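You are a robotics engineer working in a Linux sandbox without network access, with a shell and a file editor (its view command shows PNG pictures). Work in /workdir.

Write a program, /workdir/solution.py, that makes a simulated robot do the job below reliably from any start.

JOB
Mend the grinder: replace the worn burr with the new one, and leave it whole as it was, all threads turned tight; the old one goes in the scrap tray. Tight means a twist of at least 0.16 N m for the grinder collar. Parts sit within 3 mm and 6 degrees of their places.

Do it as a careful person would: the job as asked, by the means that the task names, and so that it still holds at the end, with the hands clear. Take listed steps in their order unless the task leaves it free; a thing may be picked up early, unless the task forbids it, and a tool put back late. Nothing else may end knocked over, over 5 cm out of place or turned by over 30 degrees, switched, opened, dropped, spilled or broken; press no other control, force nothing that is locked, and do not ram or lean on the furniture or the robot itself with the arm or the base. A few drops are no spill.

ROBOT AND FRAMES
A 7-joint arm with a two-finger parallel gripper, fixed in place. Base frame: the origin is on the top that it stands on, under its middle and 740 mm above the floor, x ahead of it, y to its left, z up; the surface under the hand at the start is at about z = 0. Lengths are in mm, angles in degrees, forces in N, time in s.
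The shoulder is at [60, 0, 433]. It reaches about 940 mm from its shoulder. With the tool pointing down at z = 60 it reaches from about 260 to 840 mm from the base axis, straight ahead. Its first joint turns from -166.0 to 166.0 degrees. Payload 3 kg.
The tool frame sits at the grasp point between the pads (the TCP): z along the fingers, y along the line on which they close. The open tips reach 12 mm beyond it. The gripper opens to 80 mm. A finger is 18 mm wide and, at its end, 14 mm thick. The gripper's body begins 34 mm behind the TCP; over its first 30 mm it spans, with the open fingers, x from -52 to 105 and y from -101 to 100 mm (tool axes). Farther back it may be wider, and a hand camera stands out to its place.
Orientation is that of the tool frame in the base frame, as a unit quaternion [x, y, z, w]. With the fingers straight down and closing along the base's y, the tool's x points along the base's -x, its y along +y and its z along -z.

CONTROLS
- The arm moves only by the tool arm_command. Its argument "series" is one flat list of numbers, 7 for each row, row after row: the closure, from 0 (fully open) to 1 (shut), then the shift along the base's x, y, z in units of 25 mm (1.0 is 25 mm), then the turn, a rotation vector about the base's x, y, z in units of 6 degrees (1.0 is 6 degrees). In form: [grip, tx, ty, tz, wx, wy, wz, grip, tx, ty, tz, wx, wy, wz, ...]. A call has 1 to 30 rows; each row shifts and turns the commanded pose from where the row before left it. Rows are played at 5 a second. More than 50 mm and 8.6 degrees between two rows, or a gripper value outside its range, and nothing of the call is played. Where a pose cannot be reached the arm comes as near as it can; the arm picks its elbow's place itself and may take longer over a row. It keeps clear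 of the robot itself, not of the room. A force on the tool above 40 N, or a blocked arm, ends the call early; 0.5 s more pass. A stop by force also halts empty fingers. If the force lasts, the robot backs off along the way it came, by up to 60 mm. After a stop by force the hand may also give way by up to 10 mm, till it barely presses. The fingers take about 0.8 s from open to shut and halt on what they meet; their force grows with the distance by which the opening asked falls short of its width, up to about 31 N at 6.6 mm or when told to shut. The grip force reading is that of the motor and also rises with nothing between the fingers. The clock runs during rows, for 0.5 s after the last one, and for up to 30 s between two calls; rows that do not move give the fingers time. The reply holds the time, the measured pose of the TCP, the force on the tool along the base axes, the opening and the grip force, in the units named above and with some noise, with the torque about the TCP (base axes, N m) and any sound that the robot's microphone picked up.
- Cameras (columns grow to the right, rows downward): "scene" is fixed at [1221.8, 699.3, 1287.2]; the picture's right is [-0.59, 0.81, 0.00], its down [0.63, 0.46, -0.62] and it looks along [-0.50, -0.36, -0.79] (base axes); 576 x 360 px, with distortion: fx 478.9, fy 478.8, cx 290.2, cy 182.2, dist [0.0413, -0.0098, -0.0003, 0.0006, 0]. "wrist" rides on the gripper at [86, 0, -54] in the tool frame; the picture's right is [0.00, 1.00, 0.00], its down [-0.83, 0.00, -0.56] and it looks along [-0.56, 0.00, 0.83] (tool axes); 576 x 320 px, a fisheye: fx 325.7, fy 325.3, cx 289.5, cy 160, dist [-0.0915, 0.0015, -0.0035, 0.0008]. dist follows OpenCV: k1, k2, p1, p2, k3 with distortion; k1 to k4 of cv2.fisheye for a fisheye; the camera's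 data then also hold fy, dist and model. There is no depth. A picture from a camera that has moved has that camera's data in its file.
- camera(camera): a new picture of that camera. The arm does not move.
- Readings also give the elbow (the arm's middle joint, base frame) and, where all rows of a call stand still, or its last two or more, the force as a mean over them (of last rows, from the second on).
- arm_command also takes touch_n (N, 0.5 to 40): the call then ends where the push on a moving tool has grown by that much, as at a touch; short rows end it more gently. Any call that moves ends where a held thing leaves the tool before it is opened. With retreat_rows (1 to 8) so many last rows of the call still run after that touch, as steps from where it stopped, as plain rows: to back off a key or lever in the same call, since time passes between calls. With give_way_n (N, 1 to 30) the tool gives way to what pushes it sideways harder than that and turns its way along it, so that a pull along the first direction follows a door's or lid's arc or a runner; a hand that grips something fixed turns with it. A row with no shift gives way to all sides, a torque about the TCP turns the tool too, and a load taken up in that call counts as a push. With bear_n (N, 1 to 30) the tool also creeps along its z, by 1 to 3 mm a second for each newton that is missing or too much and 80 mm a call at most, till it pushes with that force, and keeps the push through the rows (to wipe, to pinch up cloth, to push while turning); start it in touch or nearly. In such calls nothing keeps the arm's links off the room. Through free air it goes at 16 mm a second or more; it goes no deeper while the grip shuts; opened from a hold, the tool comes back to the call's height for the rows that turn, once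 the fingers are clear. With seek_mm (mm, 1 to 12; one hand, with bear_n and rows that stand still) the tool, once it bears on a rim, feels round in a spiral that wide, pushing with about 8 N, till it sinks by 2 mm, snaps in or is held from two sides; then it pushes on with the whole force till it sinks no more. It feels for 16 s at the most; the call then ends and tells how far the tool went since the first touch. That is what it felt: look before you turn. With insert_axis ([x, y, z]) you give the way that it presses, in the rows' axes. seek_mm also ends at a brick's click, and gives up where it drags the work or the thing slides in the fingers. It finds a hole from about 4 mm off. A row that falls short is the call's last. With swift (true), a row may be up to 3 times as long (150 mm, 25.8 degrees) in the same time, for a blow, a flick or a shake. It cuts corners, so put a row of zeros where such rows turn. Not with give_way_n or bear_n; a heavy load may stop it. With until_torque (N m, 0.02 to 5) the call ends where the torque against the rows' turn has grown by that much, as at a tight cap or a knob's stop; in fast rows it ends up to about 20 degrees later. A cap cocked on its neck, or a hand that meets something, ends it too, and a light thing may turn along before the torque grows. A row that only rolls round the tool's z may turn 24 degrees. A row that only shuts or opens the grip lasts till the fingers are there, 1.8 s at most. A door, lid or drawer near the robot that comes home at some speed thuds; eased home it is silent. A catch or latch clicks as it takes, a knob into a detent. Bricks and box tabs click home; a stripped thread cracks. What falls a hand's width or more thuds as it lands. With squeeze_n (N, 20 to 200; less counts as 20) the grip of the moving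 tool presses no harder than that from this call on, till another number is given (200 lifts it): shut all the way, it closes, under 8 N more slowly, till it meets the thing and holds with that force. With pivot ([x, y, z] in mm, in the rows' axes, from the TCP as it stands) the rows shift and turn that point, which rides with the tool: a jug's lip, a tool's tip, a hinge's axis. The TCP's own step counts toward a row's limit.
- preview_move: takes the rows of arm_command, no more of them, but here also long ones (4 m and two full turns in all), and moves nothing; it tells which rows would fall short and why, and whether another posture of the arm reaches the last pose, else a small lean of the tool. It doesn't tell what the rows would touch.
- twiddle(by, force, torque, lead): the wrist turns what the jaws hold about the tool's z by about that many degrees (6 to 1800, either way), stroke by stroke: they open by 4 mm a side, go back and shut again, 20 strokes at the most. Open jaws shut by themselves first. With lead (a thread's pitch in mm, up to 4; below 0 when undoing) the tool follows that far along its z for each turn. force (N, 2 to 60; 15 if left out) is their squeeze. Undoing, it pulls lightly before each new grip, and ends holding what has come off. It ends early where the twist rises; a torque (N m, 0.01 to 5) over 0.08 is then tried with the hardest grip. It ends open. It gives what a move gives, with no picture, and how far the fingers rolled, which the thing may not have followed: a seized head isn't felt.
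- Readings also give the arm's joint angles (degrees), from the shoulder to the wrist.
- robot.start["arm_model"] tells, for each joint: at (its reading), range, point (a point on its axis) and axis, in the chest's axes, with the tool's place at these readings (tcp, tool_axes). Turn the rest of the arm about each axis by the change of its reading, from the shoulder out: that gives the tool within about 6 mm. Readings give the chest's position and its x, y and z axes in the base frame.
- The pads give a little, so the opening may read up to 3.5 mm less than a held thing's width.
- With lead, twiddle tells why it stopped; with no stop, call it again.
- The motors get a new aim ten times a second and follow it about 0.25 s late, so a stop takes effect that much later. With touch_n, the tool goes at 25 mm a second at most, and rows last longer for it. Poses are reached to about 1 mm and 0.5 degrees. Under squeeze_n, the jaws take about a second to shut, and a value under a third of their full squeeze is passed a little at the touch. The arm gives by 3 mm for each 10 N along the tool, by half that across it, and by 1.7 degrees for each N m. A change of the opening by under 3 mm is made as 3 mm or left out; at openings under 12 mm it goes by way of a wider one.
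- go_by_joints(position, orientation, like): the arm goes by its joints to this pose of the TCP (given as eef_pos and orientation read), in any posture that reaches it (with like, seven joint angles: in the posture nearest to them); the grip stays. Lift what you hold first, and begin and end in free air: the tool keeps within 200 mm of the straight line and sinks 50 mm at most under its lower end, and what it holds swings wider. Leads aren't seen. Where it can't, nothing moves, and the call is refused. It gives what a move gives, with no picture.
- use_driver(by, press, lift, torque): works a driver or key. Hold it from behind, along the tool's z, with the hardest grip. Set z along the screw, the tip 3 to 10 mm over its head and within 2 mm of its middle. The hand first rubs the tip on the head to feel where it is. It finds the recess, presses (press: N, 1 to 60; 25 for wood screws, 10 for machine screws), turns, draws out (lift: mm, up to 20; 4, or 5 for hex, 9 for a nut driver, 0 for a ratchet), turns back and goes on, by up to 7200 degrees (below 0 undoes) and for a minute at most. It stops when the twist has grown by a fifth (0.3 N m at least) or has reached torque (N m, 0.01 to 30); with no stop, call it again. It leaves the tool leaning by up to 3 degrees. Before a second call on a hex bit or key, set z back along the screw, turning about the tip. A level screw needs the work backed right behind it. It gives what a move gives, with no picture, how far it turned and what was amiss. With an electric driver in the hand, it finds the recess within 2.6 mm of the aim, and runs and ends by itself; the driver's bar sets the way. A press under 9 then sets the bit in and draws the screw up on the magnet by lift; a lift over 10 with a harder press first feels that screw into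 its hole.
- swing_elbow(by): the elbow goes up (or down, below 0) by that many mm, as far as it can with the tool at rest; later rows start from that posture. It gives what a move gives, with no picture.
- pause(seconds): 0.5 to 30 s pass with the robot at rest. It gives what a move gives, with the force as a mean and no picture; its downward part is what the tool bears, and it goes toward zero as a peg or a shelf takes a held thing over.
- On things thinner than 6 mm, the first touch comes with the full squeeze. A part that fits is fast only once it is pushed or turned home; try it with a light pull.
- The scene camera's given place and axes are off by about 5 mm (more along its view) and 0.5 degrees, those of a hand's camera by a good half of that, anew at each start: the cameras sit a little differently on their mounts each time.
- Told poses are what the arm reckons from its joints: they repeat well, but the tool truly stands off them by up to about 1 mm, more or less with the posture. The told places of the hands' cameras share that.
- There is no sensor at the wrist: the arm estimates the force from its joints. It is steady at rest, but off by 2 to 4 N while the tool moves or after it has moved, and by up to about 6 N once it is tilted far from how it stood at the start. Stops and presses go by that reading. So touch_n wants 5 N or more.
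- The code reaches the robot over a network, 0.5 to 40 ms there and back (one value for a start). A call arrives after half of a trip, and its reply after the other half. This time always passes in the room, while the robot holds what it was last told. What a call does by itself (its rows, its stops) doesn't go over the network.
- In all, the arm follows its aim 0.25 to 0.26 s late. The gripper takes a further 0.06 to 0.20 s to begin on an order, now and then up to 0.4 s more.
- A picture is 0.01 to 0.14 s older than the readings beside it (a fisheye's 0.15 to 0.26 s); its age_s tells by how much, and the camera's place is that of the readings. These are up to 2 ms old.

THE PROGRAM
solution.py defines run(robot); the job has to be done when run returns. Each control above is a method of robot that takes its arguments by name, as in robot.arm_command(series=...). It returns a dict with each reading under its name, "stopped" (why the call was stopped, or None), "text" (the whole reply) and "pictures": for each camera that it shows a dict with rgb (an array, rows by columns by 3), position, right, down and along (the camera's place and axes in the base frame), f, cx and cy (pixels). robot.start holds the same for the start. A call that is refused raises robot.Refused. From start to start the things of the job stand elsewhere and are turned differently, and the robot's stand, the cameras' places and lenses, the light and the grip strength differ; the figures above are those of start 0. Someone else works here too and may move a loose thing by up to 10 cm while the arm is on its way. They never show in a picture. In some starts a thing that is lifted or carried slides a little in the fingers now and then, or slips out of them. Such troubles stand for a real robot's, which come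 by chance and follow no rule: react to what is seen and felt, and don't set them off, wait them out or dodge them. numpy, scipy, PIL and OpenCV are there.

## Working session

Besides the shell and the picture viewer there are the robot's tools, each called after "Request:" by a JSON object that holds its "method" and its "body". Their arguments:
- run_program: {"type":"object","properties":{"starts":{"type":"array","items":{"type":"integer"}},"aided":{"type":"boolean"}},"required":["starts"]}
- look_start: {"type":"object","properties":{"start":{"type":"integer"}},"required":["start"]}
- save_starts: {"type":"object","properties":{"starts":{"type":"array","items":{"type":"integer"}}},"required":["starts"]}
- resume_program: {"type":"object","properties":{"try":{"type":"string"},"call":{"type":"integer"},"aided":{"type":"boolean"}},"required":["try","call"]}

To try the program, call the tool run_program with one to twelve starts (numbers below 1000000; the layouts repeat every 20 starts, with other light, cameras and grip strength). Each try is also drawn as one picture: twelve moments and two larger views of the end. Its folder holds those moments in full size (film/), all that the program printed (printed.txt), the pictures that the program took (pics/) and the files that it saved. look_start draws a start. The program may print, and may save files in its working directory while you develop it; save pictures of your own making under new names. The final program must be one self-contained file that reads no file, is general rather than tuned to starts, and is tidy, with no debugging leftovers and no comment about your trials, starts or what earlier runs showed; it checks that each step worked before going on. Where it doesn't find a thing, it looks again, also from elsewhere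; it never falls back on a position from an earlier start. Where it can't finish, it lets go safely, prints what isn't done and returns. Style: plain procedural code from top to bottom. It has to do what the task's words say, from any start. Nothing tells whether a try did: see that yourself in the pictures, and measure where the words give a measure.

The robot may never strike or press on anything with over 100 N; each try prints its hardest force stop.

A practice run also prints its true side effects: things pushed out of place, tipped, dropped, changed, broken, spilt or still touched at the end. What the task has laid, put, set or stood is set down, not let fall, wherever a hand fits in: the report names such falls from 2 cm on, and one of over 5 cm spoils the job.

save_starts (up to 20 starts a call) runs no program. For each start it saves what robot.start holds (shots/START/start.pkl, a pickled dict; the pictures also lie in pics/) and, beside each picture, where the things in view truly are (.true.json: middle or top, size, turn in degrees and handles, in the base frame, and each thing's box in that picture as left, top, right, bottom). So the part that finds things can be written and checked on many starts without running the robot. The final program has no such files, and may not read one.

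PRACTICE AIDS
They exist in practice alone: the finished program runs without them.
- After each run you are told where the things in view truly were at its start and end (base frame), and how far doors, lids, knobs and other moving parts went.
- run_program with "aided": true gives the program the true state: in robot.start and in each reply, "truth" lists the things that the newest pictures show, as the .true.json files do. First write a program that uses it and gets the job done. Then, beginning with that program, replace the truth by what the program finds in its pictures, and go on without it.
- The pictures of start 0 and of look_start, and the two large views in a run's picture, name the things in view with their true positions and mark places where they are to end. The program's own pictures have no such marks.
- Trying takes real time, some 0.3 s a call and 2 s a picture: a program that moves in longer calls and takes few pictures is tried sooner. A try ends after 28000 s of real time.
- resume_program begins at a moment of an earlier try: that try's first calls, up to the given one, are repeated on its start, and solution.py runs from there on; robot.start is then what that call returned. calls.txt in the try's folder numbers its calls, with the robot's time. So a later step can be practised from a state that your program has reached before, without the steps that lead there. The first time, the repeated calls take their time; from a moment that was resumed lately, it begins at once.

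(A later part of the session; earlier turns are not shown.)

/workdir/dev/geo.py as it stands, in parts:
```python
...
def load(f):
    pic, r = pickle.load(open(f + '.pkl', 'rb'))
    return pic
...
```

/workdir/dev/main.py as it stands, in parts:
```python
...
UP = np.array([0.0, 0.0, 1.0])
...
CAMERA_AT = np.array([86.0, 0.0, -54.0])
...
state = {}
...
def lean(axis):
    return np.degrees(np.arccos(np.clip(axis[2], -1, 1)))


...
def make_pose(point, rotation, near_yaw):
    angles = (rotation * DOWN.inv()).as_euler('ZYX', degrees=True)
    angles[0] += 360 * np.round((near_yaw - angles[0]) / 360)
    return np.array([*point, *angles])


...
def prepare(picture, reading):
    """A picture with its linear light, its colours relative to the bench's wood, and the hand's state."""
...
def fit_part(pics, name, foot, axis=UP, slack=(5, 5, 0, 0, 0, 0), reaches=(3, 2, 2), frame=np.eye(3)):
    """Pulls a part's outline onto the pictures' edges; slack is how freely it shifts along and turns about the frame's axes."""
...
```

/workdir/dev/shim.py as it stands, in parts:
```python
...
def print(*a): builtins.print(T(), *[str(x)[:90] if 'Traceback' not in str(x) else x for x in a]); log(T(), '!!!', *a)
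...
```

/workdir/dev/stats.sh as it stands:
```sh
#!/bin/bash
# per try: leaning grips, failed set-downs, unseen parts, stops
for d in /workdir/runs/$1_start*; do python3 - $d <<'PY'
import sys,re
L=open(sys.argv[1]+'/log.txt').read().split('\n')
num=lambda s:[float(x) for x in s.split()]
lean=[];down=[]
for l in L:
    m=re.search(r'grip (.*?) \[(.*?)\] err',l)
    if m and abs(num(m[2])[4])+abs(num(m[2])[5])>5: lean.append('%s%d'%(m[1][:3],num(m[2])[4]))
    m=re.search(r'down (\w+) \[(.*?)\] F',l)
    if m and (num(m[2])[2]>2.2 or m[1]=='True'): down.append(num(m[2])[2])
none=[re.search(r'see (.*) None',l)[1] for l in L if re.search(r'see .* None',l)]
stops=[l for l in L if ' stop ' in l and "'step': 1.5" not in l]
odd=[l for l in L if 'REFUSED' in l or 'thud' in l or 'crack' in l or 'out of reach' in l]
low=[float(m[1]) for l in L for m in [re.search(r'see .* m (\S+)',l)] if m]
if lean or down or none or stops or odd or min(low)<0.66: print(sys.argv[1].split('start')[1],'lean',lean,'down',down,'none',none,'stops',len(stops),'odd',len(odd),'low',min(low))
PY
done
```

```bash
cd /workdir && cp dev/main_v57.py solution.py && B=$(ls runs | tail -1 | cut -d_ -f1) && bash dev/stats.sh $B; for d in runs/${B}_start*; do echo $d; grep "wrist before\|twiddle\| tight \|slack\|crack" $d/log.txt | cut -c1-230; done
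```

```text
262 lean ['new-14'] down [12.2, 12.3] none [] stops 0 odd 1 low 0.72
263 lean ['new-7'] down [21.6, 3.2, 3.0, 4.4, 4.1] none [] stops 1 odd 0 low 0.57
268 lean [] down [11.4, 11.7, 12.8] none [] stops 0 odd 0 low 0.71
269 lean [] down [] none [] stops 0 odd 0 low 0.57
270 lean ['new13'] down [] none [] stops 0 odd 0 low 0.79
271 lean [] down [] none [] stops 2 odd 0 low 0.6
273 lean ['new13'] down [] none [] stops 0 odd 0 low 0.64
277 lean [] down [2.9] none ['new burr'] stops 0 odd 0 low 0.77
280 lean [] down [] none ['new burr'] stops 0 odd 0 low 0.63
runs/091_start247
    [264 437s] wrist before [  55.   18.    1.  146.   -0.   16. -135.] after [ 53.  19.   2. 147.  -3.  13.  -2.]
    [265 437s] twiddle [310.6, 367.6, 145.4] op 73.0 F [-1.3, -0.1, 0.7] ['fingers rolled: 1080.0', 'strokes: 8', 'stopped: the twist at the wrist rose to the torque asked for']
    [268 513s] slack [-0.06, 0.1, 0.15]
[271 516s] tight True [-0.04, -0.14, 0.67] -0.04475622427635528
runs/091_start261
    [262 431s] wrist before [  62.   19.   -0.  144.    0.   17. -135.] after [ 62.  20.  -0. 144.   1.  17.   8.]
    [263 431s] twiddle [275.9, 402.4, 147.4] op 71.7 F [-1.1, -1.7, 0.0] ['fingers rolled: 1081.0', 'strokes: 8', 'stopped: the twist at the wrist rose to the torque asked for']
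    [266 510s] slack [0.2, -0.2, -0.04]
[271 516s] tight True [0.09, -0.27, 0.49] -0.861443176928745
runs/091_start262
    [341 638s] wrist before [ -39.   18.    0.  148.   -1.   14. -134.] after [-20.  20. -15. 147.  20.  15. -12.]
    [342 638s] twiddle [403.6, -274.6, 146.1] op 73.1 F [-0.8, 0.0, 0.2] ['fingers rolled: 1090.0', 'strokes: 8', 'stopped: the twist at the wrist rose to the torque asked for']
    [345 718s] slack [0.25, -0.03, -0.05]
[348 721s] tight True [0.4, -0.04, 0.4] 0.0024914071821395822
runs/091_start263
    [355 619s] wrist before [  67.   21.    3.  142.   -2.   18. -134.] after [ 60.  22.   8. 141. -10.  17.   6.]
    [356 619s] twiddle [219.3, 445.7, 146.7] op 73.0 F [0.9, 1.3, -0.2] ['fingers rolled: 1070.0', 'strokes: 8', 'stopped: the twist at the wrist rose to the torque asked for']
    [359 697s] slack [-0.05, -0.18, -0.07]
[363 701s] tight True [-0.04, -0.19, 0.51] -0.6741691736476554
runs/091_start266
    [260 437s] wrist before [  56.   18.   -0.  146.   -1.   15. -134.] after [ 56.  20.  -0. 146.  -0.  14.   3.]
    [261 437s] twiddle [311.5, 369.2, 143.5] op 72.9 F [0.2, -0.1, -0.6] ['fingers rolled: 1091.0', 'strokes: 8', 'stopped: the twist at the wrist rose to the torque asked for']
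    [264 516s] slack [-0.05, -0.03, 0.1]
[267 520s] tight True [-0.06, -0.03, 0.63] -0.2091747889942468
runs/091_start268
    [277 462s] wrist before [  10.   17.    2.  150.   -2.   14. -134.] after [ 18.  18.  -5. 149.   6.  14.  -1.]
    [278 462s] twiddle [479.5, 90.4, 145.7] op 72.8 F [0.4, 0.5, 1.8] ['fingers rolled: 1090.0', 'strokes: 8', 'stopped: the twist at the wrist rose to the torque asked for']
    [281 541s] slack [-0.29, -0.22, -0.07]
[284 544s] tight True [-0.26, -0.22, 0.46] -0.03356394082069869
runs/091_start269
    [268 454s] wrist before [ -30.   18.    0.  147.   -2.   15. -133.] after [-14.  20. -12. 146.  16.  16. -10.]
    [269 454s] twiddle [446.5, -219.3, 146.8] op 71.9 F [-0.6, 0.8, 1.5] ['fingers rolled: 1091.0', 'strokes: 8', 'stopped: the twist at the wrist rose to the torque asked for']
    [272 531s] slack [0.02, 0.08, -0.37]
[275 534s] tight True [-0.03, 0.18, 0.05] -0.31484753075402416
runs/091_start270
    [274 470s] wrist before [  14.   12.   -0.  158.    1.   10. -136.] after [ 21.  14.  -5. 158.   8.   9.   4.]
    [275 470s] twiddle [430.6, 90.1, 146.8] op 72.2 F [-1.3, -0.7, -1.1] ['fingers rolled: 1080.0', 'strokes: 8', 'stopped: the twist at the wrist rose to the torque asked for']
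    [278 550s] slack [0.21, -0.24, -0.05]
[282 554s] tight True [0.31, -0.32, 0.43] -0.2472575483360515
runs/091_start271
    [289 501s] wrist before [  30.   16.    0.  152.   -0.   13. -135.] after [ 31.  17.  -0. 152.   1.  11.  -4.]
    [290 501s] twiddle [419.8, 210.5, 144.7] op 73.8 F [0.3, 0.1, 0.2] ['fingers rolled: 1080.0', 'strokes: 8', 'stopped: the twist at the wrist rose to the torque asked for']
    [293 579s] slack [0.24, 0.1, 0.11]
[297 583s] tight True [0.24, 0.07, 0.65] -0.2445748049998997
runs/091_start273
    [279 479s] wrist before [  55.   18.    1.  147.   -2.   15. -134.] after [ 55.  20.   0. 146.  -0.  14.  -3.]
    [280 479s] twiddle [311.3, 368.5, 144.5] op 72.9 F [-1.2, 0.5, 0.7] ['fingers rolled: 1080.0', 'strokes: 8', 'stopped: the twist at the wrist rose to the torque asked for']
    [283 558s] slack [0.04, 0.11, -0.02]
[286 561s] tight True [0.02, 0.12, 0.53] 0.022307004133011787
runs/091_start277
    [295 503s] wrist before [  67.   21.    3.  141.   -3.   18. -133.] after [ 59.  22.  10. 141. -11.  18.   4.]
    [296 503s] twiddle [219.4, 446.1, 146.5] op 72.9 F [-1.0, 0.0, 0.7] ['fingers rolled: 1070.0', 'strokes: 8', 'stopped: the twist at the wrist rose to the torque asked for']
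    [299 582s] slack [0.02, 0.02, -0.04]
[302 585s] tight True [0.03, 0.05, 0.49] 0.12182521937614865
runs/091_start280
    [299 533s] wrist before [  20.   18.    1.  147.   -1.   15. -134.] after [ 24.  19.  -2. 147.   3.  14.   3.]
    [300 533s] twiddle [471.0, 160.4, 145.6] op 72.8 F [-0.7, 0.0, 0.6] ['fingers rolled: 1091.0', 'strokes: 8', 'stopped: the twist at the wrist rose to the torque asked for']
    [303 610s] slack [0.18, -0.07, -0.06]
[307 615s] tight True [0.14, -0.08, 0.56] -0.40723535054748083
```

```bash
cd /workdir && grep -n -B9 -A7 "did not get through" runs/091_start271/log.txt | cut -c1-270; echo -------; sed -n '/grip worn burr/,/grip ring/p' runs/091_start263/log.txt | cut -c1-250 | head -60
```

```text
43-[197 354s] grip new burr [588.5 270.   28.5  75.2   0.1  -0.1] err op 41.1 j [ 30.  51.  -3. 109.   5.  20. -52.]
44-[199 357s] carry new burr above goal [-105, -80, -79, -41, -16, -3, 10, 11, 0] dist [179, 157, 134, 112, 89, 67, 45, 22, 0] goal [419.6 210.  171.5  75.3   0.1   0. ]
45-[202 362s] pic 30 held new burr [-0.6  0.3 27.6] [ 0.2 -0. ] change [-0.2  0.3 -0.9] at [419.6 210.6 143.4] 
46-[204 368s]    down False [ 0.3 -0.2  1.1] F [0.1, -0.1, 1.2] [419.9 209.8 124.4  75.3   0.2  -0. ] [ 34.  19.  -3. 151.   6.  10. -50.]
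47-[209 373s] pic 31 see new burr [420.1 209.8 105. ] lean [0. 0.] m 0.83 
48-[212 375s] pic 32 see new burr [420.5 209.9 105. ] lean [0. 0.] m 0.81 
49-[216 381s] pic 33 see ring [499.2 102.9   0. ] lean [0. 0.] m 0.89 
50-[219 386s] pic 34 see ring [499.7 104.    0. ] lean [0. 0.] m 0.82 
51-[221 390s]    stop {'rest': 1, 'step': 5, 'touch_n': 12} [ 0.5  0.5 15.   0.1 -0.3 -0. ]
52:[221 390s] !!! the hand did not get through; trying again
53-[226 397s] pic 35 see new burr [420.1 209.9 105. ] lean [0. 0.] m 0.84 
54-[230 403s] pic 36 see ring [499.4 103.9   0. ] lean [0. 0.] m 0.84 
55-[232 407s]    stop {'rest': 1, 'step': 5, 'touch_n': 12} [-0.   0.2 14.7  0.4 -0.4  0.3]
56:[232 407s] !!! the hand did not get through; trying again
57-[236 412s] pic 37 see new burr [420.1 209.6 105. ] lean [0. 0.] m 0.82 
58-    [237 418s] straighten [ 49.  24. -29. 143.  36.  19.  79.] [ 32.  21. -15. 145.  18.  16.  92.]
59-[241 422s] pic 38 see ring [499.3 103.    0. ] lean [0. 0.] m 0.88 
60-[245 431s] grip ring [498.7 103.   15.1 -91.5   0.4  -0.2] err op 45.0 j [ 15.  44.   0. 136.  10.   1.  96.]
61-[247 433s] carry ring above goal [-28, -22, -22, -22, -22, -22, -17, -17, -17, -17, -17, -11, -5, 1, 1, 1, 0, 0, 0, 0, 0, 0] dist [133, 126, 120, 113, 107, 100, 94, 88, 81, 75, 68, 62, 56, 50, 43, 37, 31, 25, 18, 12, 6, 0] goal [420.1 209.6 177.1  75.3   0.4   0. ]
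62-    [248 439s] straighten [ -2.  12.  29. 152. -19.  18. -31.] [ 11.  11.  17. 152. -11.  18. -37.]
63-[252 443s] pic 39 held ring [ 0.   0.2 14.5] [ 1.7 -0.1] change [ 0.1  0.2 -0.6] at [419.6 209.  162.3] 
-------
[185 322s] grip worn burr [218.4 446.1 133.3 115.5  -0.1   0.2] err op 41.0 j [ 69.  24.   1. 141.  -1.  16. -44.]
    [186 322s] arm_command [218.8, 445.9, 152.7] op 0.0 F [-0.2, 1.2, -0.4] ['stopped in row 6: the held thing left the tool; the commanded pose is now the measured one']
[186 324s] !!! the worn burr slipped out of the fingers; trying again
[191 331s] tray (array([ 11.2, 325.9,   4. ]), 1.1035713470854847)
[207 358s] pic 30 search worn burr [218.7 445.2 106. ] lean [0. 0.] m 0.81 tilt 0 
[211 382s] pic 31 see worn burr [218.4 445.2 105. ] lean [0. 0.] m 0.67 
[215 388s] grip worn burr [219.3 445.2 133.  115.7  -0.2   0.3] err op 40.5 j [ 71.  24.  -1. 141.   2.  16. -47.]
[217 391s] carry worn burr above goal [101, 108, 108, 111, 111, 111, 111, 111, 111, 111, 111, 111, 115, 115, 118, 125, 125, 127, 127, 130, 130, 132] dist [239, 227, 215, 203, 191, 179, 167, 155, 143, 131, 120, 108, 97, 86, 75, 64, 53, 42, 31, 21, 10,
    [218 396s] straighten [  68.   -6.   34.  168.   12.   17. -188.] [  82.   -5.   18.  168.    6.   17. -184.]
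[222 401s] pic 32 held worn burr [-0.3 -0.1 28. ] [-0.2  0. ] change [-0.  -0.1  0. ] at [ 11.  325.3  42.1] 
[224 407s]    down False [-0.3 -0.1 -0.1] F [0.1, 0.1, 0.5] [ 11.3 326.3  14.  278.5  -0.2   0. ] [  99.   38.   -1.  157.   -2.  -15. -179.]
[229 412s] pic 33 see worn burr [ 11.4 326.2   4. ] lean [0. 0.] m 0.82 
[234 421s] pic 35 see seat [219.5 445.7 105. ] lean [0. 0.] m 0.81 
[237 426s] pic 36 see new burr [321.2 740.6   0. ] lean [0. 0.] m 0.57 
[241 433s] grip new burr [321.9 740.4  29.  115.3  -7.1   0.3] err op 41.5 j [ 68.  82.   4.  45.   3.  48. -49.]
[243 436s] carry new burr above goal [1, 1, 25, 25, 25, 25, 25, 25, 61, 97, 121, 157, 181, 217, 228, 228, 228, 228, 240, 252, 252, 240, 216, 216, 156] dist [590, 562, 536, 509, 482, 456, 430, 404, 378, 352, 327, 302, 277, 252, 228, 204, 180, 157, 133
[248 452s] pic 37 held new burr [ 3.6 -0.1 28.8] [-7.1  0. ] change [ 0.5 -0.1  0. ] at [389.9 154.9  38.8] 
[250 458s]    down False [-0.1  0.3  0.3] F [0.7, -0.2, 0.1] [389.2 155.4  15.1  85.3  -7.1   0. ] [  -6.   48.   36.  144.   65.  -21. -131.]
[256 466s] pic 38 see new burr [389.2 155.9   0. ] lean [0. 0.] m 0.57 
[260 473s] grip new burr [388.7 155.3  28.9  85.2   0.2  -0. ] err op 41.5 j [ 25.  39.   2. 151.   9. -10. -67.]
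[262 476s] carry new burr above goal [27, 118, 118, 121, 117, 88, 48, 9, 9, 9, 9, 9, 9, 4, 0] dist [335, 315, 295, 273, 251, 229, 206, 182, 157, 132, 107, 81, 54, 27, 0] goal [219.7 445.1 171.9 115.3   0.2   0. ]
[267 487s] pic 39 held new burr [-0.4 -0.3 28.2] [0.4 0. ] change [ 0.2 -0.3 -0.7] at [220.2 445.5 143.9] 
[269 493s]    down False [0.4 0.7 0.6] F [0.9, 0.6, -0.3] [219.3 445.3 125.  115.3   0.4   0. ] [ 68.  24.   2. 140.  -3.  16. -43.]
[274 498s] pic 40 see new burr [220.  445.9 105. ] lean [0. 0.] m 0.74 
[277 500s] pic 41 see new burr [219.9 446.  105. ] lean [0. 0.] m 0.73 
[281 506s] pic 42 see ring [348.9 515.2   0. ] lean [0. 0.] m 0.93 
[285 513s] grip ring [348.2 514.9  15.2 180.7   0.   -0.3] err op 44.0 j [  61.   53.   -0.  109.    2.   18. -121.]
```

```bash
cd /workdir && md5sum solution.py dev/main.py dev/main_v57.py; grep -c "development logging\|pickle\|truth" solution.py; diff dev/main_v54.py solution.py
```

```text
093954961eccd976c39f92c26af5be22  solution.py
093954961eccd976c39f92c26af5be22  dev/main.py
093954961eccd976c39f92c26af5be22  dev/main_v57.py
0
1326a1327
>     middle = locate_tray(robot)
1330c1331
<     lower(robot, *choose_spot(locate_tray(robot) + shifts, apart(shifts, shifts[0]), tilt), tilt)
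---
>     lower(robot, *choose_spot(middle + shifts, apart(shifts, shifts[0]), tilt), tilt)
1366a1368
>     """Screws the collar down. The wrist begins turned back, so that its strokes stay clear of the joint's limit."""
1369c1371
<     reach_round(robot, name, shifted(choose_grasp(name), -2 * UP))
---
>     reach_round(robot, name, choose_grasp(name) + [0, 0, -2, 90, 0, 0])
1373c1375
<         if 'twist' in note(robot.twiddle(by=1400, force=30, lead=THREAD_PITCH, torque=TIGHT_TORQUE))['text']:
---
>         if note(robot.twiddle(by=1400, force=30, lead=THREAD_PITCH, torque=TIGHT_TORQUE))['stopped']:
1389c1391
<     for _ in range(10):
---
>     for _ in range(16):
```

Request:
{"method": "run_program", "body": {"starts": [281,282,283,284,285,286,287,288,289,290]}}

```text
start 281: the program ran to its end; ended at 597 s after 322 calls; force stops 0; side effects: none; picture: runs/092_start281/film.png
truly, at the start (base frame, mm): new burr middle [269.0, 221.0, 12.0], turned -95.0 degrees; bean hopper middle [276.0, 403.0, 187.0], turned 45.0 degrees; hopper lid middle [276.0, 403.0, 239.0], turned 45.0 degrees; grinder collar middle [276.0, 403.0, 133.0], turned 45.0 degrees; scrap tray top [481.0, 523.0, 4.0], turned 45.0 degrees
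truly, at the end (base frame, mm): bean hopper middle [275.0, 403.0, 187.0], turned 48.0 degrees; hopper lid middle [276.0, 404.0, 239.0], turned 48.0 degrees; grinder collar middle [276.0, 403.0, 133.0], turned 4.0 degrees; worn burr middle [482.0, 527.0, 16.0], turned 50.0 degrees; scrap tray top [481.0, 524.0, 4.0], turned 45.0 degrees; grinder body middle [295.0, 383.0, 64.0], turned 44.0 degrees; leaflet middle [-2.0, 464.0, 133.0], turned 45.0 degrees
The grinder is mended.

start 282: the program ran to its end; ended at 694 s after 356 calls; force stops 0; side effects: none; picture: runs/092_start282/film.png
truly, at the start (base frame, mm): new burr middle [181.0, -229.0, 12.0], turned -10.0 degrees; bean hopper middle [403.0, -276.0, 187.0], turned -45.0 degrees; hopper lid middle [403.0, -276.0, 239.0], turned -45.0 degrees; grinder collar middle [403.0, -276.0, 133.0], turned -45.0 degrees; scrap tray top [523.0, -481.0, 4.0], turned -45.0 degrees; grinder body middle [384.0, -295.0, 64.0], turned -45.0 degrees
truly, at the end (base frame, mm): bean hopper middle [403.0, -276.0, 187.0], turned -42.0 degrees; hopper lid middle [404.0, -276.0, 239.0], turned -49.0 degrees; grinder collar middle [403.0, -275.0, 133.0], turned -87.0 degrees; worn burr middle [526.0, -481.0, 16.0], turned -37.0 degrees; scrap tray top [523.0, -481.0, 4.0], turned -45.0 degrees; grinder body middle [383.0, -295.0, 64.0], turned -46.0 degrees
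the ring slipped out of the fingers; trying again
The grinder is mended.

start 283: the program ran to its end; ended at 813 s after 421 calls; force stops 0; side effects: none; picture: runs/092_start283/film.png
truly, at the start (base frame, mm): new burr middle [321.0, 740.0, 12.0], turned 119.0 degrees; bean hopper middle [219.0, 445.0, 187.0], turned -135.0 degrees; hopper lid middle [219.0, 445.0, 239.0], turned -135.0 degrees; grinder collar middle [219.0, 445.0, 133.0], turned -135.0 degrees; scrap tray top [14.0, 325.0, 4.0], turned -135.0 degrees; leaflet middle [537.0, 436.0, 133.0], turned -120.0 degrees
truly, at the end (base frame, mm): bean hopper middle [219.0, 445.0, 187.0], turned -134.0 degrees; hopper lid middle [219.0, 446.0, 239.0], turned 147.0 degrees; grinder collar middle [219.0, 445.0, 133.0], turned -178.0 degrees; worn burr middle [13.0, 322.0, 16.0], turned 26.0 degrees; scrap tray top [14.0, 325.0, 4.0], turned -135.0 degrees; grinder body middle [200.0, 465.0, 64.0], turned -135.0 degrees
the lid slipped out of the fingers; trying again
The grinder is mended.

start 284: the program ran to its end; ended at 612 s after 331 calls; force stops 0; side effects: none; picture: runs/092_start284/film.png
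truly, at the start (base frame, mm): new burr middle [206.0, 287.0, 12.0], turned -25.0 degrees; bean hopper middle [276.0, 403.0, 187.0], turned 45.0 degrees; hopper lid middle [276.0, 403.0, 239.0], turned 45.0 degrees; grinder collar middle [276.0, 403.0, 133.0], turned 45.0 degrees; scrap tray top [481.0, 523.0, 4.0], turned 45.0 degrees
truly, at the end (base frame, mm): bean hopper middle [274.0, 402.0, 187.0], turned 48.0 degrees; hopper lid middle [274.0, 403.0, 239.0], turned 45.0 degrees; grinder collar middle [275.0, 402.0, 133.0], turned 3.0 degrees; worn burr middle [481.0, 525.0, 16.0], turned 50.0 degrees; scrap tray top [481.0, 523.0, 4.0], turned 45.0 degrees; grinder body middle [293.0, 382.0, 64.0], turned 43.0 degrees
The grinder is mended.

start 285: the program ran to its end; ended at 605 s after 330 calls; force stops 0; side effects: none; picture: runs/092_start285/film.png
truly, at the start (base frame, mm): new burr middle [253.0, 232.0, 12.0], turned 18.0 degrees; bean hopper middle [276.0, 403.0, 187.0], turned 45.0 degrees; hopper lid middle [276.0, 403.0, 239.0], turned 45.0 degrees; grinder collar middle [276.0, 403.0, 133.0], turned 45.0 degrees; scrap tray top [481.0, 523.0, 4.0], turned 45.0 degrees; grinder body middle [295.0, 384.0, 64.0], turned 45.0 degrees; scrap tray middle [481.0, 523.0, 14.0], turned 45.0 degrees
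truly, at the end (base frame, mm): bean hopper middle [275.0, 403.0, 187.0], turned 47.0 degrees; hopper lid middle [276.0, 404.0, 239.0], turned 46.0 degrees; grinder collar middle [275.0, 403.0, 133.0], turned 4.0 degrees; worn burr middle [482.0, 527.0, 16.0], turned 49.0 degrees; scrap tray top [481.0, 524.0, 4.0], turned 45.0 degrees; grinder body middle [294.0, 383.0, 64.0], turned 44.0 degrees
The grinder is mended.

start 286: the program ran to its end; ended at 601 s after 316 calls; force stops 0; side effects: none; picture: runs/092_start286/film.png
truly, at the start (base frame, mm): new burr middle [287.0, 216.0, 12.0], turned -83.0 degrees; bean hopper middle [311.0, 368.0, 187.0], turned 45.0 degrees; hopper lid middle [311.0, 368.0, 239.0], turned 45.0 degrees; grinder collar middle [311.0, 368.0, 133.0], turned 45.0 degrees; scrap tray top [516.0, 488.0, 4.0], turned 45.0 degrees
truly, at the end (base frame, mm): bean hopper middle [311.0, 368.0, 187.0], turned 46.0 degrees; hopper lid middle [311.0, 369.0, 239.0], turned 45.0 degrees; grinder collar middle [311.0, 368.0, 133.0], turned 3.0 degrees; worn burr middle [516.0, 491.0, 16.0], turned 52.0 degrees; scrap tray top [516.0, 488.0, 4.0], turned 45.0 degrees; grinder body middle [330.0, 348.0, 64.0], turned 44.0 degrees
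The grinder is mended.

start 287: the program ran to its end; ended at 638 s after 343 calls; force stops 0; side effects: none; picture: runs/092_start287/film.png
truly, at the start (base frame, mm): new burr middle [335.0, 203.0, 12.0], turned -146.0 degrees; bean hopper middle [311.0, 368.0, 187.0], turned 45.0 degrees; hopper lid middle [311.0, 368.0, 239.0], turned 45.0 degrees; grinder collar middle [311.0, 368.0, 133.0], turned 45.0 degrees; scrap tray top [516.0, 488.0, 4.0], turned 45.0 degrees
truly, at the end (base frame, mm): bean hopper middle [311.0, 368.0, 187.0], turned 45.0 degrees; hopper lid middle [310.0, 368.0, 239.0], turned 45.0 degrees; grinder collar middle [311.0, 368.0, 133.0], turned 3.0 degrees; worn burr middle [516.0, 491.0, 16.0], turned 52.0 degrees; scrap tray top [516.0, 488.0, 4.0], turned 45.0 degrees; grinder body middle [330.0, 348.0, 64.0], turned 44.0 degrees
The grinder is mended.

start 288: the program ran to its end; ended at 713 s after 368 calls; force stops 0; side effects: none; picture: runs/092_start288/film.png
truly, at the start (base frame, mm): new burr middle [347.0, 76.0, 12.0], turned -59.0 degrees; bean hopper middle [480.0, 90.0, 187.0], turned 0.0 degrees; hopper lid middle [480.0, 90.0, 239.0], turned 0.0 degrees; grinder collar middle [480.0, 90.0, 133.0], turned 0.0 degrees; scrap tray top [710.0, 30.0, 4.0], turned 0.0 degrees
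truly, at the end (base frame, mm): bean hopper middle [480.0, 90.0, 187.0], turned 1.0 degrees; hopper lid middle [480.0, 90.0, 239.0], turned 0.0 degrees; grinder collar middle [480.0, 90.0, 133.0], turned -43.0 degrees; worn burr middle [712.0, 32.0, 16.0], turned 6.0 degrees; scrap tray top [710.0, 30.0, 4.0], turned 0.0 degrees; grinder body middle [479.0, 62.0, 64.0], turned -2.0 degrees
the fingers met something beside the ring; trying again
The grinder is mended.

start 289: the program ran to its end; ended at 874 s after 452 calls; force stops 0; side effects: none; picture: runs/092_start289/film.png
truly, at the start (base frame, mm): new burr middle [724.0, -279.0, 12.0], turned 70.0 degrees; bean hopper middle [445.0, -219.0, 187.0], turned 135.0 degrees; hopper lid middle [445.0, -219.0, 239.0], turned 135.0 degrees; grinder collar middle [445.0, -219.0, 133.0], turned 135.0 degrees; scrap tray top [325.0, -14.0, 4.0], turned 135.0 degrees; grinder body middle [465.0, -200.0, 64.0], turned 135.0 degrees; scrap tray middle [325.0, -14.0, 14.0], turned 135.0 degrees
truly, at the end (base frame, mm): 
the worn burr slipped out of the fingers; trying again
the fingers met something beside the worn burr; trying again
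the fingers met something beside the worn burr; trying again
The grinder is mended.

start 290: the program ran to its end; ended at 677 s after 360 calls; force stops 0; side effects: none; picture: runs/092_start290/film.png
truly, at the start (base frame, mm): new burr middle [279.0, -33.0, 12.0], turned -158.0 degrees; bean hopper middle [430.0, 90.0, 187.0], turned 0.0 degrees; hopper lid middle [430.0, 90.0, 239.0], turned 0.0 degrees; grinder collar middle [430.0, 90.0, 133.0], turned 0.0 degrees; scrap tray top [660.0, 30.0, 4.0], turned 0.0 degrees
truly, at the end (base frame, mm): bean hopper middle [428.0, 90.0, 187.0], turned 3.0 degrees; hopper lid middle [429.0, 90.0, 239.0], turned -64.0 degrees; grinder collar middle [429.0, 90.0, 133.0], turned -43.0 degrees; worn burr middle [662.0, 31.0, 16.0], turned 4.0 degrees; scrap tray top [660.0, 30.0, 4.0], turned 0.0 degrees; grinder body middle [428.0, 63.0, 64.0], turned -2.0 degrees
the fingers did not close on the lid; trying again
The grinder is mended.
```

Request:
{"method": "run_program", "body": {"starts": [291,292,293,294,295,296,297,298,299,300]}}

```text
start 291: the program ran to its end; ended at 794 s after 420 calls; force stops 0; side effects: none; picture: runs/093_start291/film.png
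truly, at the start (base frame, mm): new burr middle [589.0, 270.0, 12.0], turned 38.0 degrees; bean hopper middle [420.0, 210.0, 187.0], turned -180.0 degrees; hopper lid middle [420.0, 210.0, 239.0], turned -180.0 degrees; grinder collar middle [420.0, 210.0, 133.0], turned -180.0 degrees; scrap tray top [190.0, 270.0, 4.0], turned -180.0 degrees
truly, at the end (base frame, mm): bean hopper middle [419.0, 210.0, 187.0], turned 180.0 degrees; hopper lid middle [420.0, 210.0, 239.0], turned -116.0 degrees; grinder collar middle [420.0, 210.0, 133.0], turned 139.0 degrees; worn burr middle [189.0, 282.0, 16.0], turned -10.0 degrees; scrap tray top [190.0, 270.0, 4.0], turned -180.0 degrees; grinder body middle [420.0, 238.0, 64.0], turned 180.0 degrees
the lid slipped out of the fingers; trying again
The grinder is mended.

start 292: the program ran to its end; ended at 605 s after 322 calls; force stops 0; side effects: none; picture: runs/093_start292/film.png
truly, at the start (base frame, mm): new burr middle [349.0, 44.0, 12.0], turned -84.0 degrees; bean hopper middle [480.0, 90.0, 187.0], turned 0.0 degrees; hopper lid middle [480.0, 90.0, 239.0], turned 0.0 degrees; grinder collar middle [480.0, 90.0, 133.0], turned 0.0 degrees; scrap tray top [710.0, 30.0, 4.0], turned 0.0 degrees; grinder body middle [480.0, 62.0, 64.0], turned 0.0 degrees
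truly, at the end (base frame, mm): bean hopper middle [478.0, 90.0, 187.0], turned 2.0 degrees; hopper lid middle [479.0, 90.0, 239.0], turned 0.0 degrees; grinder collar middle [479.0, 90.0, 133.0], turned -42.0 degrees; worn burr middle [712.0, 31.0, 16.0], turned 6.0 degrees; scrap tray top [710.0, 30.0, 4.0], turned 0.0 degrees; grinder body middle [478.0, 63.0, 64.0], turned -2.0 degrees
The grinder is mended.

start 293: the program ran to its end; ended at 780 s after 411 calls; force stops 0; side effects: none; picture: runs/093_start293/film.png
truly, at the start (base frame, mm): new burr middle [186.0, 285.0, 12.0], turned 27.0 degrees; bean hopper middle [311.0, 368.0, 187.0], turned 45.0 degrees; hopper lid middle [311.0, 368.0, 239.0], turned 45.0 degrees; grinder collar middle [311.0, 368.0, 133.0], turned 45.0 degrees; scrap tray top [516.0, 488.0, 4.0], turned 45.0 degrees; leaflet middle [-24.0, 478.0, 133.0], turned 54.0 degrees
truly, at the end (base frame, mm): bean hopper middle [310.0, 367.0, 187.0], turned 46.0 degrees; hopper lid middle [310.0, 368.0, 239.0], turned 45.0 degrees; grinder collar middle [311.0, 368.0, 133.0], turned -11.0 degrees; worn burr middle [517.0, 491.0, 16.0], turned 52.0 degrees; scrap tray top [516.0, 488.0, 4.0], turned 45.0 degrees; grinder body middle [330.0, 348.0, 64.0], turned 45.0 degrees
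the ring slipped out of the fingers; trying again
The grinder is mended.

start 294: the program ran to its end; ended at 616 s after 329 calls; force stops 0; side effects: none; picture: runs/093_start294/film.png
truly, at the start (base frame, mm): new burr middle [536.0, 279.0, 12.0], turned -58.0 degrees; bean hopper middle [420.0, 210.0, 187.0], turned -180.0 degrees; hopper lid middle [420.0, 210.0, 239.0], turned -180.0 degrees; grinder collar middle [420.0, 210.0, 133.0], turned -180.0 degrees; scrap tray top [190.0, 270.0, 4.0], turned -180.0 degrees; scrap tray middle [190.0, 270.0, 14.0], turned -180.0 degrees
truly, at the end (base frame, mm): bean hopper middle [420.0, 210.0, 187.0], turned -179.0 degrees; hopper lid middle [421.0, 211.0, 239.0], turned 180.0 degrees; grinder collar middle [420.0, 210.0, 133.0], turned 138.0 degrees; worn burr middle [194.0, 283.0, 16.0], turned -11.0 degrees; scrap tray top [190.0, 270.0, 4.0], turned -180.0 degrees; grinder body middle [420.0, 238.0, 64.0], turned 179.0 degrees
The grinder is mended.

start 295: the program ran to its end; ended at 667 s after 351 calls; force stops 0; side effects: none; picture: runs/093_start295/film.png
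truly, at the start (base frame, mm): new burr middle [160.0, -173.0, 12.0], turned 43.0 degrees; bean hopper middle [403.0, -276.0, 187.0], turned -45.0 degrees; hopper lid middle [403.0, -276.0, 239.0], turned -45.0 degrees; grinder collar middle [403.0, -276.0, 133.0], turned -45.0 degrees; scrap tray top [523.0, -481.0, 4.0], turned -45.0 degrees; grinder body middle [384.0, -295.0, 64.0], turned -45.0 degrees
truly, at the end (base frame, mm): bean hopper middle [403.0, -276.0, 187.0], turned -43.0 degrees; hopper lid middle [404.0, -277.0, 239.0], turned -45.0 degrees; grinder collar middle [403.0, -275.0, 133.0], turned -86.0 degrees; worn burr middle [526.0, -481.0, 16.0], turned -38.0 degrees; scrap tray top [523.0, -481.0, 4.0], turned -45.0 degrees; grinder body middle [383.0, -294.0, 64.0], turned -46.0 degrees
The grinder is mended.

start 296: the program ran to its end; ended at 738 s after 387 calls; force stops 0; side effects: none; picture: runs/093_start296/film.png
truly, at the start (base frame, mm): new burr middle [282.0, 252.0, 12.0], turned 25.0 degrees; bean hopper middle [276.0, 403.0, 187.0], turned 45.0 degrees; hopper lid middle [276.0, 403.0, 239.0], turned 45.0 degrees; grinder collar middle [276.0, 403.0, 133.0], turned 45.0 degrees; scrap tray top [481.0, 523.0, 4.0], turned 45.0 degrees
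truly, at the end (base frame, mm): bean hopper middle [275.0, 402.0, 187.0], turned 51.0 degrees; hopper lid middle [275.0, 403.0, 239.0], turned 45.0 degrees; grinder collar middle [275.0, 403.0, 133.0], turned -77.0 degrees; worn burr middle [481.0, 526.0, 16.0], turned 49.0 degrees; scrap tray top [481.0, 523.0, 4.0], turned 45.0 degrees; grinder body middle [295.0, 383.0, 64.0], turned 44.0 degrees
the collar slipped out of the fingers; trying again
the new burr slipped out of the fingers; trying again
The grinder is mended.

start 297: the program ran to its end; ended at 703 s after 364 calls; force stops 0; side effects: none; picture: runs/093_start297/film.png
truly, at the start (base frame, mm): new burr middle [232.0, 706.0, 12.0], turned 39.0 degrees; bean hopper middle [219.0, 445.0, 187.0], turned -135.0 degrees; hopper lid middle [219.0, 445.0, 239.0], turned -135.0 degrees; grinder collar middle [219.0, 445.0, 133.0], turned -135.0 degrees; scrap tray top [14.0, 325.0, 4.0], turned -135.0 degrees; scrap tray middle [14.0, 325.0, 14.0], turned -135.0 degrees
truly, at the end (base frame, mm): bean hopper middle [219.0, 446.0, 187.0], turned -132.0 degrees; hopper lid middle [219.0, 447.0, 239.0], turned -135.0 degrees; grinder collar middle [219.0, 445.0, 133.0], turned -176.0 degrees; worn burr middle [13.0, 325.0, 16.0], turned 27.0 degrees; scrap tray top [14.0, 325.0, 4.0], turned -135.0 degrees; grinder body middle [200.0, 465.0, 64.0], turned -135.0 degrees
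The grinder is mended.

start 298: the program ran to its end; ended at 607 s after 329 calls; force stops 0; side effects: none; picture: runs/093_start298/film.png
truly, at the start (base frame, mm): new burr middle [287.0, 137.0, 12.0], turned -27.0 degrees; bean hopper middle [480.0, 90.0, 187.0], turned 0.0 degrees; hopper lid middle [480.0, 90.0, 239.0], turned 0.0 degrees; grinder collar middle [480.0, 90.0, 133.0], turned 0.0 degrees; scrap tray top [710.0, 30.0, 4.0], turned 0.0 degrees
truly, at the end (base frame, mm): bean hopper middle [479.0, 89.0, 187.0], turned 1.0 degrees; hopper lid middle [479.0, 89.0, 239.0], turned 0.0 degrees; grinder collar middle [480.0, 90.0, 133.0], turned -42.0 degrees; worn burr middle [713.0, 31.0, 16.0], turned 6.0 degrees; scrap tray top [710.0, 30.0, 4.0], turned 0.0 degrees; grinder body middle [479.0, 62.0, 64.0], turned -1.0 degrees
The grinder is mended.

start 299: the program ran to its end; ended at 584 s after 314 calls; force stops 0; side effects: none; picture: runs/093_start299/film.png
truly, at the start (base frame, mm): new burr middle [290.0, 205.0, 12.0], turned 84.0 degrees; bean hopper middle [276.0, 403.0, 187.0], turned 45.0 degrees; hopper lid middle [276.0, 403.0, 239.0], turned 45.0 degrees; grinder collar middle [276.0, 403.0, 133.0], turned 45.0 degrees; scrap tray top [481.0, 523.0, 4.0], turned 45.0 degrees; grinder body middle [295.0, 384.0, 64.0], turned 45.0 degrees
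truly, at the end (base frame, mm): bean hopper middle [274.0, 403.0, 187.0], turned 45.0 degrees; hopper lid middle [274.0, 403.0, 239.0], turned 46.0 degrees; grinder collar middle [275.0, 403.0, 133.0], turned 3.0 degrees; worn burr middle [481.0, 525.0, 16.0], turned 50.0 degrees; scrap tray top [481.0, 524.0, 4.0], turned 45.0 degrees; grinder body middle [294.0, 383.0, 64.0], turned 44.0 degrees
The grinder is mended.

start 300: the program ran to its end; ended at 734 s after 396 calls; force stops 0; side effects: none; picture: runs/093_start300/film.png
truly, at the start (base frame, mm): new burr middle [598.0, 260.0, 12.0], turned 89.0 degrees; bean hopper middle [470.0, 160.0, 187.0], turned -180.0 degrees; hopper lid middle [470.0, 160.0, 239.0], turned -180.0 degrees; grinder collar middle [470.0, 160.0, 133.0], turned -180.0 degrees; scrap tray top [240.0, 220.0, 4.0], turned -180.0 degrees; grinder body middle [470.0, 188.0, 64.0], turned -180.0 degrees
truly, at the end (base frame, mm): bean hopper middle [470.0, 160.0, 187.0], turned -179.0 degrees; hopper lid middle [471.0, 160.0, 239.0], turned -179.0 degrees; grinder collar middle [470.0, 160.0, 133.0], turned 140.0 degrees; worn burr middle [235.0, 220.0, 16.0], turned -45.0 degrees; scrap tray top [240.0, 220.0, 4.0], turned -180.0 degrees; grinder body middle [470.0, 188.0, 64.0], turned 179.0 degrees
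the fingers did not close on the new burr; trying again
The grinder is mended.
```

View /workdir/runs/092_start289/film.png

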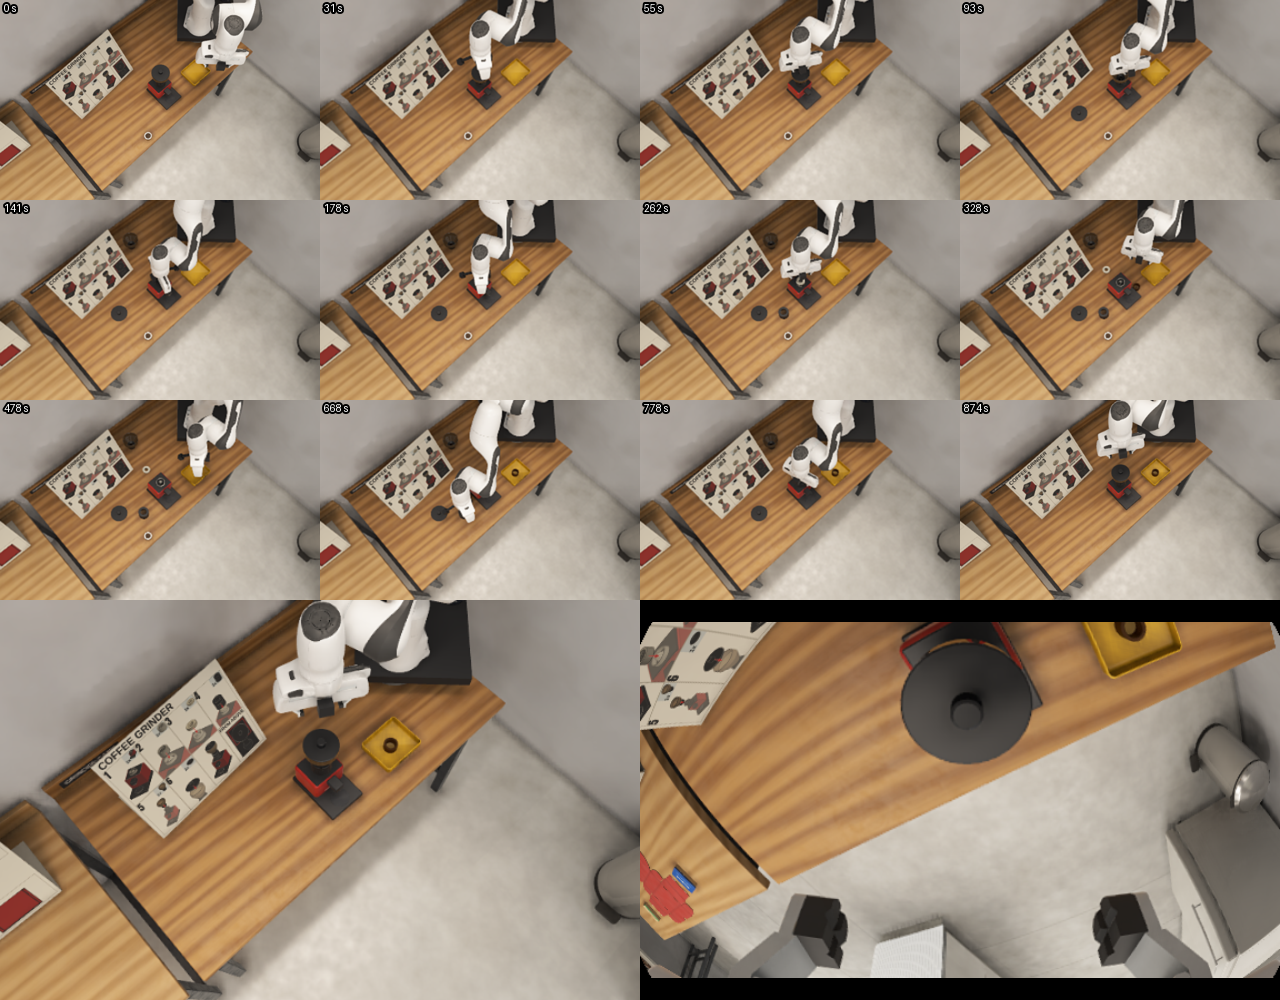

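```bash
cd /workdir && md5sum solution.py runs/093_start300/solution.py runs/092_start289/solution.py && tail -8 runs/092_start289/calls.txt && ls runs/092_start289/film && ls runs/092_start289/pics | tail -6
```

```text
093954961eccd976c39f92c26af5be22  solution.py
093954961eccd976c39f92c26af5be22  runs/093_start300/solution.py
093954961eccd976c39f92c26af5be22  runs/092_start289/solution.py
445 862.8 s arm_command
446 865.9 s arm_command
447 867.0 s arm_command
448 868.3 s arm_command
449 869.8 s arm_command
450 870.7 s arm_command
451 870.7 s camera
452 874.0 s arm_command
00_0s.png
01_31s.png
02_55s.png
03_93s.png
04_141s.png
05_178s.png
06_262s.png
07_328s.png
08_478s.png
09_668s.png
10_778s.png
11_874s.png
484_wrist.json
484_wrist.png
493_wrist.json
493_wrist.png
501_wrist.json
501_wrist.png
```

```bash
cd /workdir && printf 'def run(robot):\n    robot.pause(seconds=1)\n' > solution.py
```

```text
(no output)
```

Request:
{"method": "resume_program", "body": {"try": "092_start289", "call": 452}}

```text
start 289: the program ran to its end; ended at 874 s after 1 calls; force stops 0; side effects: none; picture: runs/094_start289/film.png
truly, at the start (base frame, mm): new burr middle [724.0, -279.0, 12.0], turned 70.0 degrees; bean hopper middle [445.0, -219.0, 187.0], turned 135.0 degrees; hopper lid middle [445.0, -219.0, 239.0], turned 135.0 degrees; grinder collar middle [445.0, -219.0, 133.0], turned 135.0 degrees; scrap tray top [325.0, -14.0, 4.0], turned 135.0 degrees; grinder body middle [465.0, -200.0, 64.0], turned 135.0 degrees; scrap tray middle [325.0, -14.0, 14.0], turned 135.0 degrees
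truly, at the end (base frame, mm):
```

```bash
cd /workdir && cp dev/main_v57.py solution.py && python3 -m py_compile solution.py && md5sum solution.py runs/093_start300/solution.py && wc -l solution.py
```

```text
093954961eccd976c39f92c26af5be22  solution.py
093954961eccd976c39f92c26af5be22  runs/093_start300/solution.py
1443 solution.py
```

```bash
cd /workdir && cat > solution.py <<'EOF'
def run(robot):
    for camera in ('scene', 'wrist'):
        truth = robot.camera(camera=camera).get('truth')
        print(camera, 'truth:', None if truth is None else len(truth))
        for t in truth or []:
            print('  ', t)
EOF
```

```text
(no output)
```

Request:
{"method": "resume_program", "body": {"try": "092_start289", "call": 452, "aided": true}}

```text
start 289: the program ran to its end; ended at 873 s after 2 calls; force stops 0; side effects: none; picture: runs/095_start289/film.png
truly, at the start (base frame, mm): new burr middle [724.0, -279.0, 12.0], turned 70.0 degrees; bean hopper middle [445.0, -219.0, 187.0], turned 135.0 degrees; hopper lid middle [445.0, -219.0, 239.0], turned 135.0 degrees; grinder collar middle [445.0, -219.0, 133.0], turned 135.0 degrees; scrap tray top [325.0, -14.0, 4.0], turned 135.0 degrees; grinder body middle [465.0, -200.0, 64.0], turned 135.0 degrees; scrap tray middle [325.0, -14.0, 14.0], turned 135.0 degrees
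truly, at the end (base frame, mm): 
scene truth: 0
wrist truth: 0
```

```bash
cd /workdir && cp dev/main_v57.py solution.py && python3 -m py_compile solution.py && md5sum solution.py runs/093_start300/solution.py
```

```text
093954961eccd976c39f92c26af5be22  solution.py
093954961eccd976c39f92c26af5be22  runs/093_start300/solution.py
```

```bash
cd /workdir && cat > solution.py <<'EOF'
def look(robot):
    for camera in ('scene', 'wrist'):
        truth = robot.camera(camera=camera).get('truth')
        print(camera, 'truth:', None if truth is None else len(truth))
        for t in truth or []:
            print('  ', t.get('name'), t.get('centre'), t.get('tilt'), t.get('foot_top_z'))


def run(robot):
    look(robot)
    robot.arm_command(series=[0, 0, 0, 1, 0, 0, 0] * 6 + [0, 0, 1, 0, 0, 0, 0] * 4)
    look(robot)
EOF
```

```text
(no output)
```

Request:
{"method": "resume_program", "body": {"try": "092_start289", "call": 450, "aided": true}}

```text
start 289: the program ran to its end; ended at 872 s after 5 calls; force stops 0; side effects: none; picture: runs/096_start289/film.png
truly, at the start (base frame, mm): new burr middle [724.0, -279.0, 12.0], turned 70.0 degrees; bean hopper middle [445.0, -219.0, 187.0], turned 135.0 degrees; hopper lid middle [445.0, -219.0, 239.0], turned 135.0 degrees; grinder collar middle [445.0, -219.0, 133.0], turned 135.0 degrees; scrap tray top [325.0, -14.0, 4.0], turned 135.0 degrees; grinder body middle [465.0, -200.0, 64.0], turned 135.0 degrees; scrap tray middle [325.0, -14.0, 14.0], turned 135.0 degrees
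truly, at the end (base frame, mm): 
scene truth: 0
wrist truth: 0
scene truth: 0
wrist truth: 0
```

```bash
cd /workdir && cp dev/main_v57.py solution.py && python3 -m py_compile solution.py && md5sum solution.py runs/093_start300/solution.py
```

```text
093954961eccd976c39f92c26af5be22  solution.py
093954961eccd976c39f92c26af5be22  runs/093_start300/solution.py
```

```bash
cd /workdir/dev && python3 - <<'EOF'
import json, glob
from PIL import Image
from main import *
np.set_printoptions(precision=1, suppress=True)
state.update(wood={}, mount=np.zeros(6))
cam_in_tool = np.array([[0,1,0],[-0.83,0,-0.56],[-0.56,0,0.83]])
for f in sorted(glob.glob('../runs/092_start289/pics/*_wrist.json')):
    j = json.load(open(f))
    tool = Rotation.from_matrix(np.array([j['right'], j['down'], j['along']]).T @ cam_in_tool)
    tcp = np.array(j['position']) - tool.apply(CAMERA_AT)
    j['rgb'] = np.array(Image.open(f[:-4] + 'png').convert('RGB'))
    pic = prepare(j, dict(eef_pos=tcp, orientation=tool.as_quat(), opening=80))
    n = int(f.split('/')[-1][:3])
    if np.hypot(tcp[0]-445, tcp[1]+219) < 6 and abs(tcp[2]-321) < 4 and (36 < n < 55 or n > 495):
        fit = fit_part([pic], 'lid', np.array([445., -219, 224]), UP, (5,5,5,3,3,0), (5,3,2,2))
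        print(n, 'tcp', tcp, 'yaw %.0f' % make_pose(tcp, tool, 0)[3], 'lid foot', fit['foot'], 'lean %.1f' % lean(fit['axis']), 'match %.2f' % fit['match'])
EOF
cd /workdir && md5sum solution.py runs/093_start300/solution.py
```

```text
38 tcp [ 444.7 -220.3  319.8] yaw 16 lid foot [ 443.6 -216.9  223.8] lean 0.0 match 0.90
45 tcp [ 444.7 -219.9  320.8] yaw 15 lid foot [ 443.5 -216.9  224. ] lean 0.1 match 0.91
501 tcp [ 445.6 -220.1  321.2] yaw 15 lid foot [ 442.9 -217.1  224. ] lean 0.3 match 0.78
093954961eccd976c39f92c26af5be22  solution.py
093954961eccd976c39f92c26af5be22  runs/093_start300/solution.py
```

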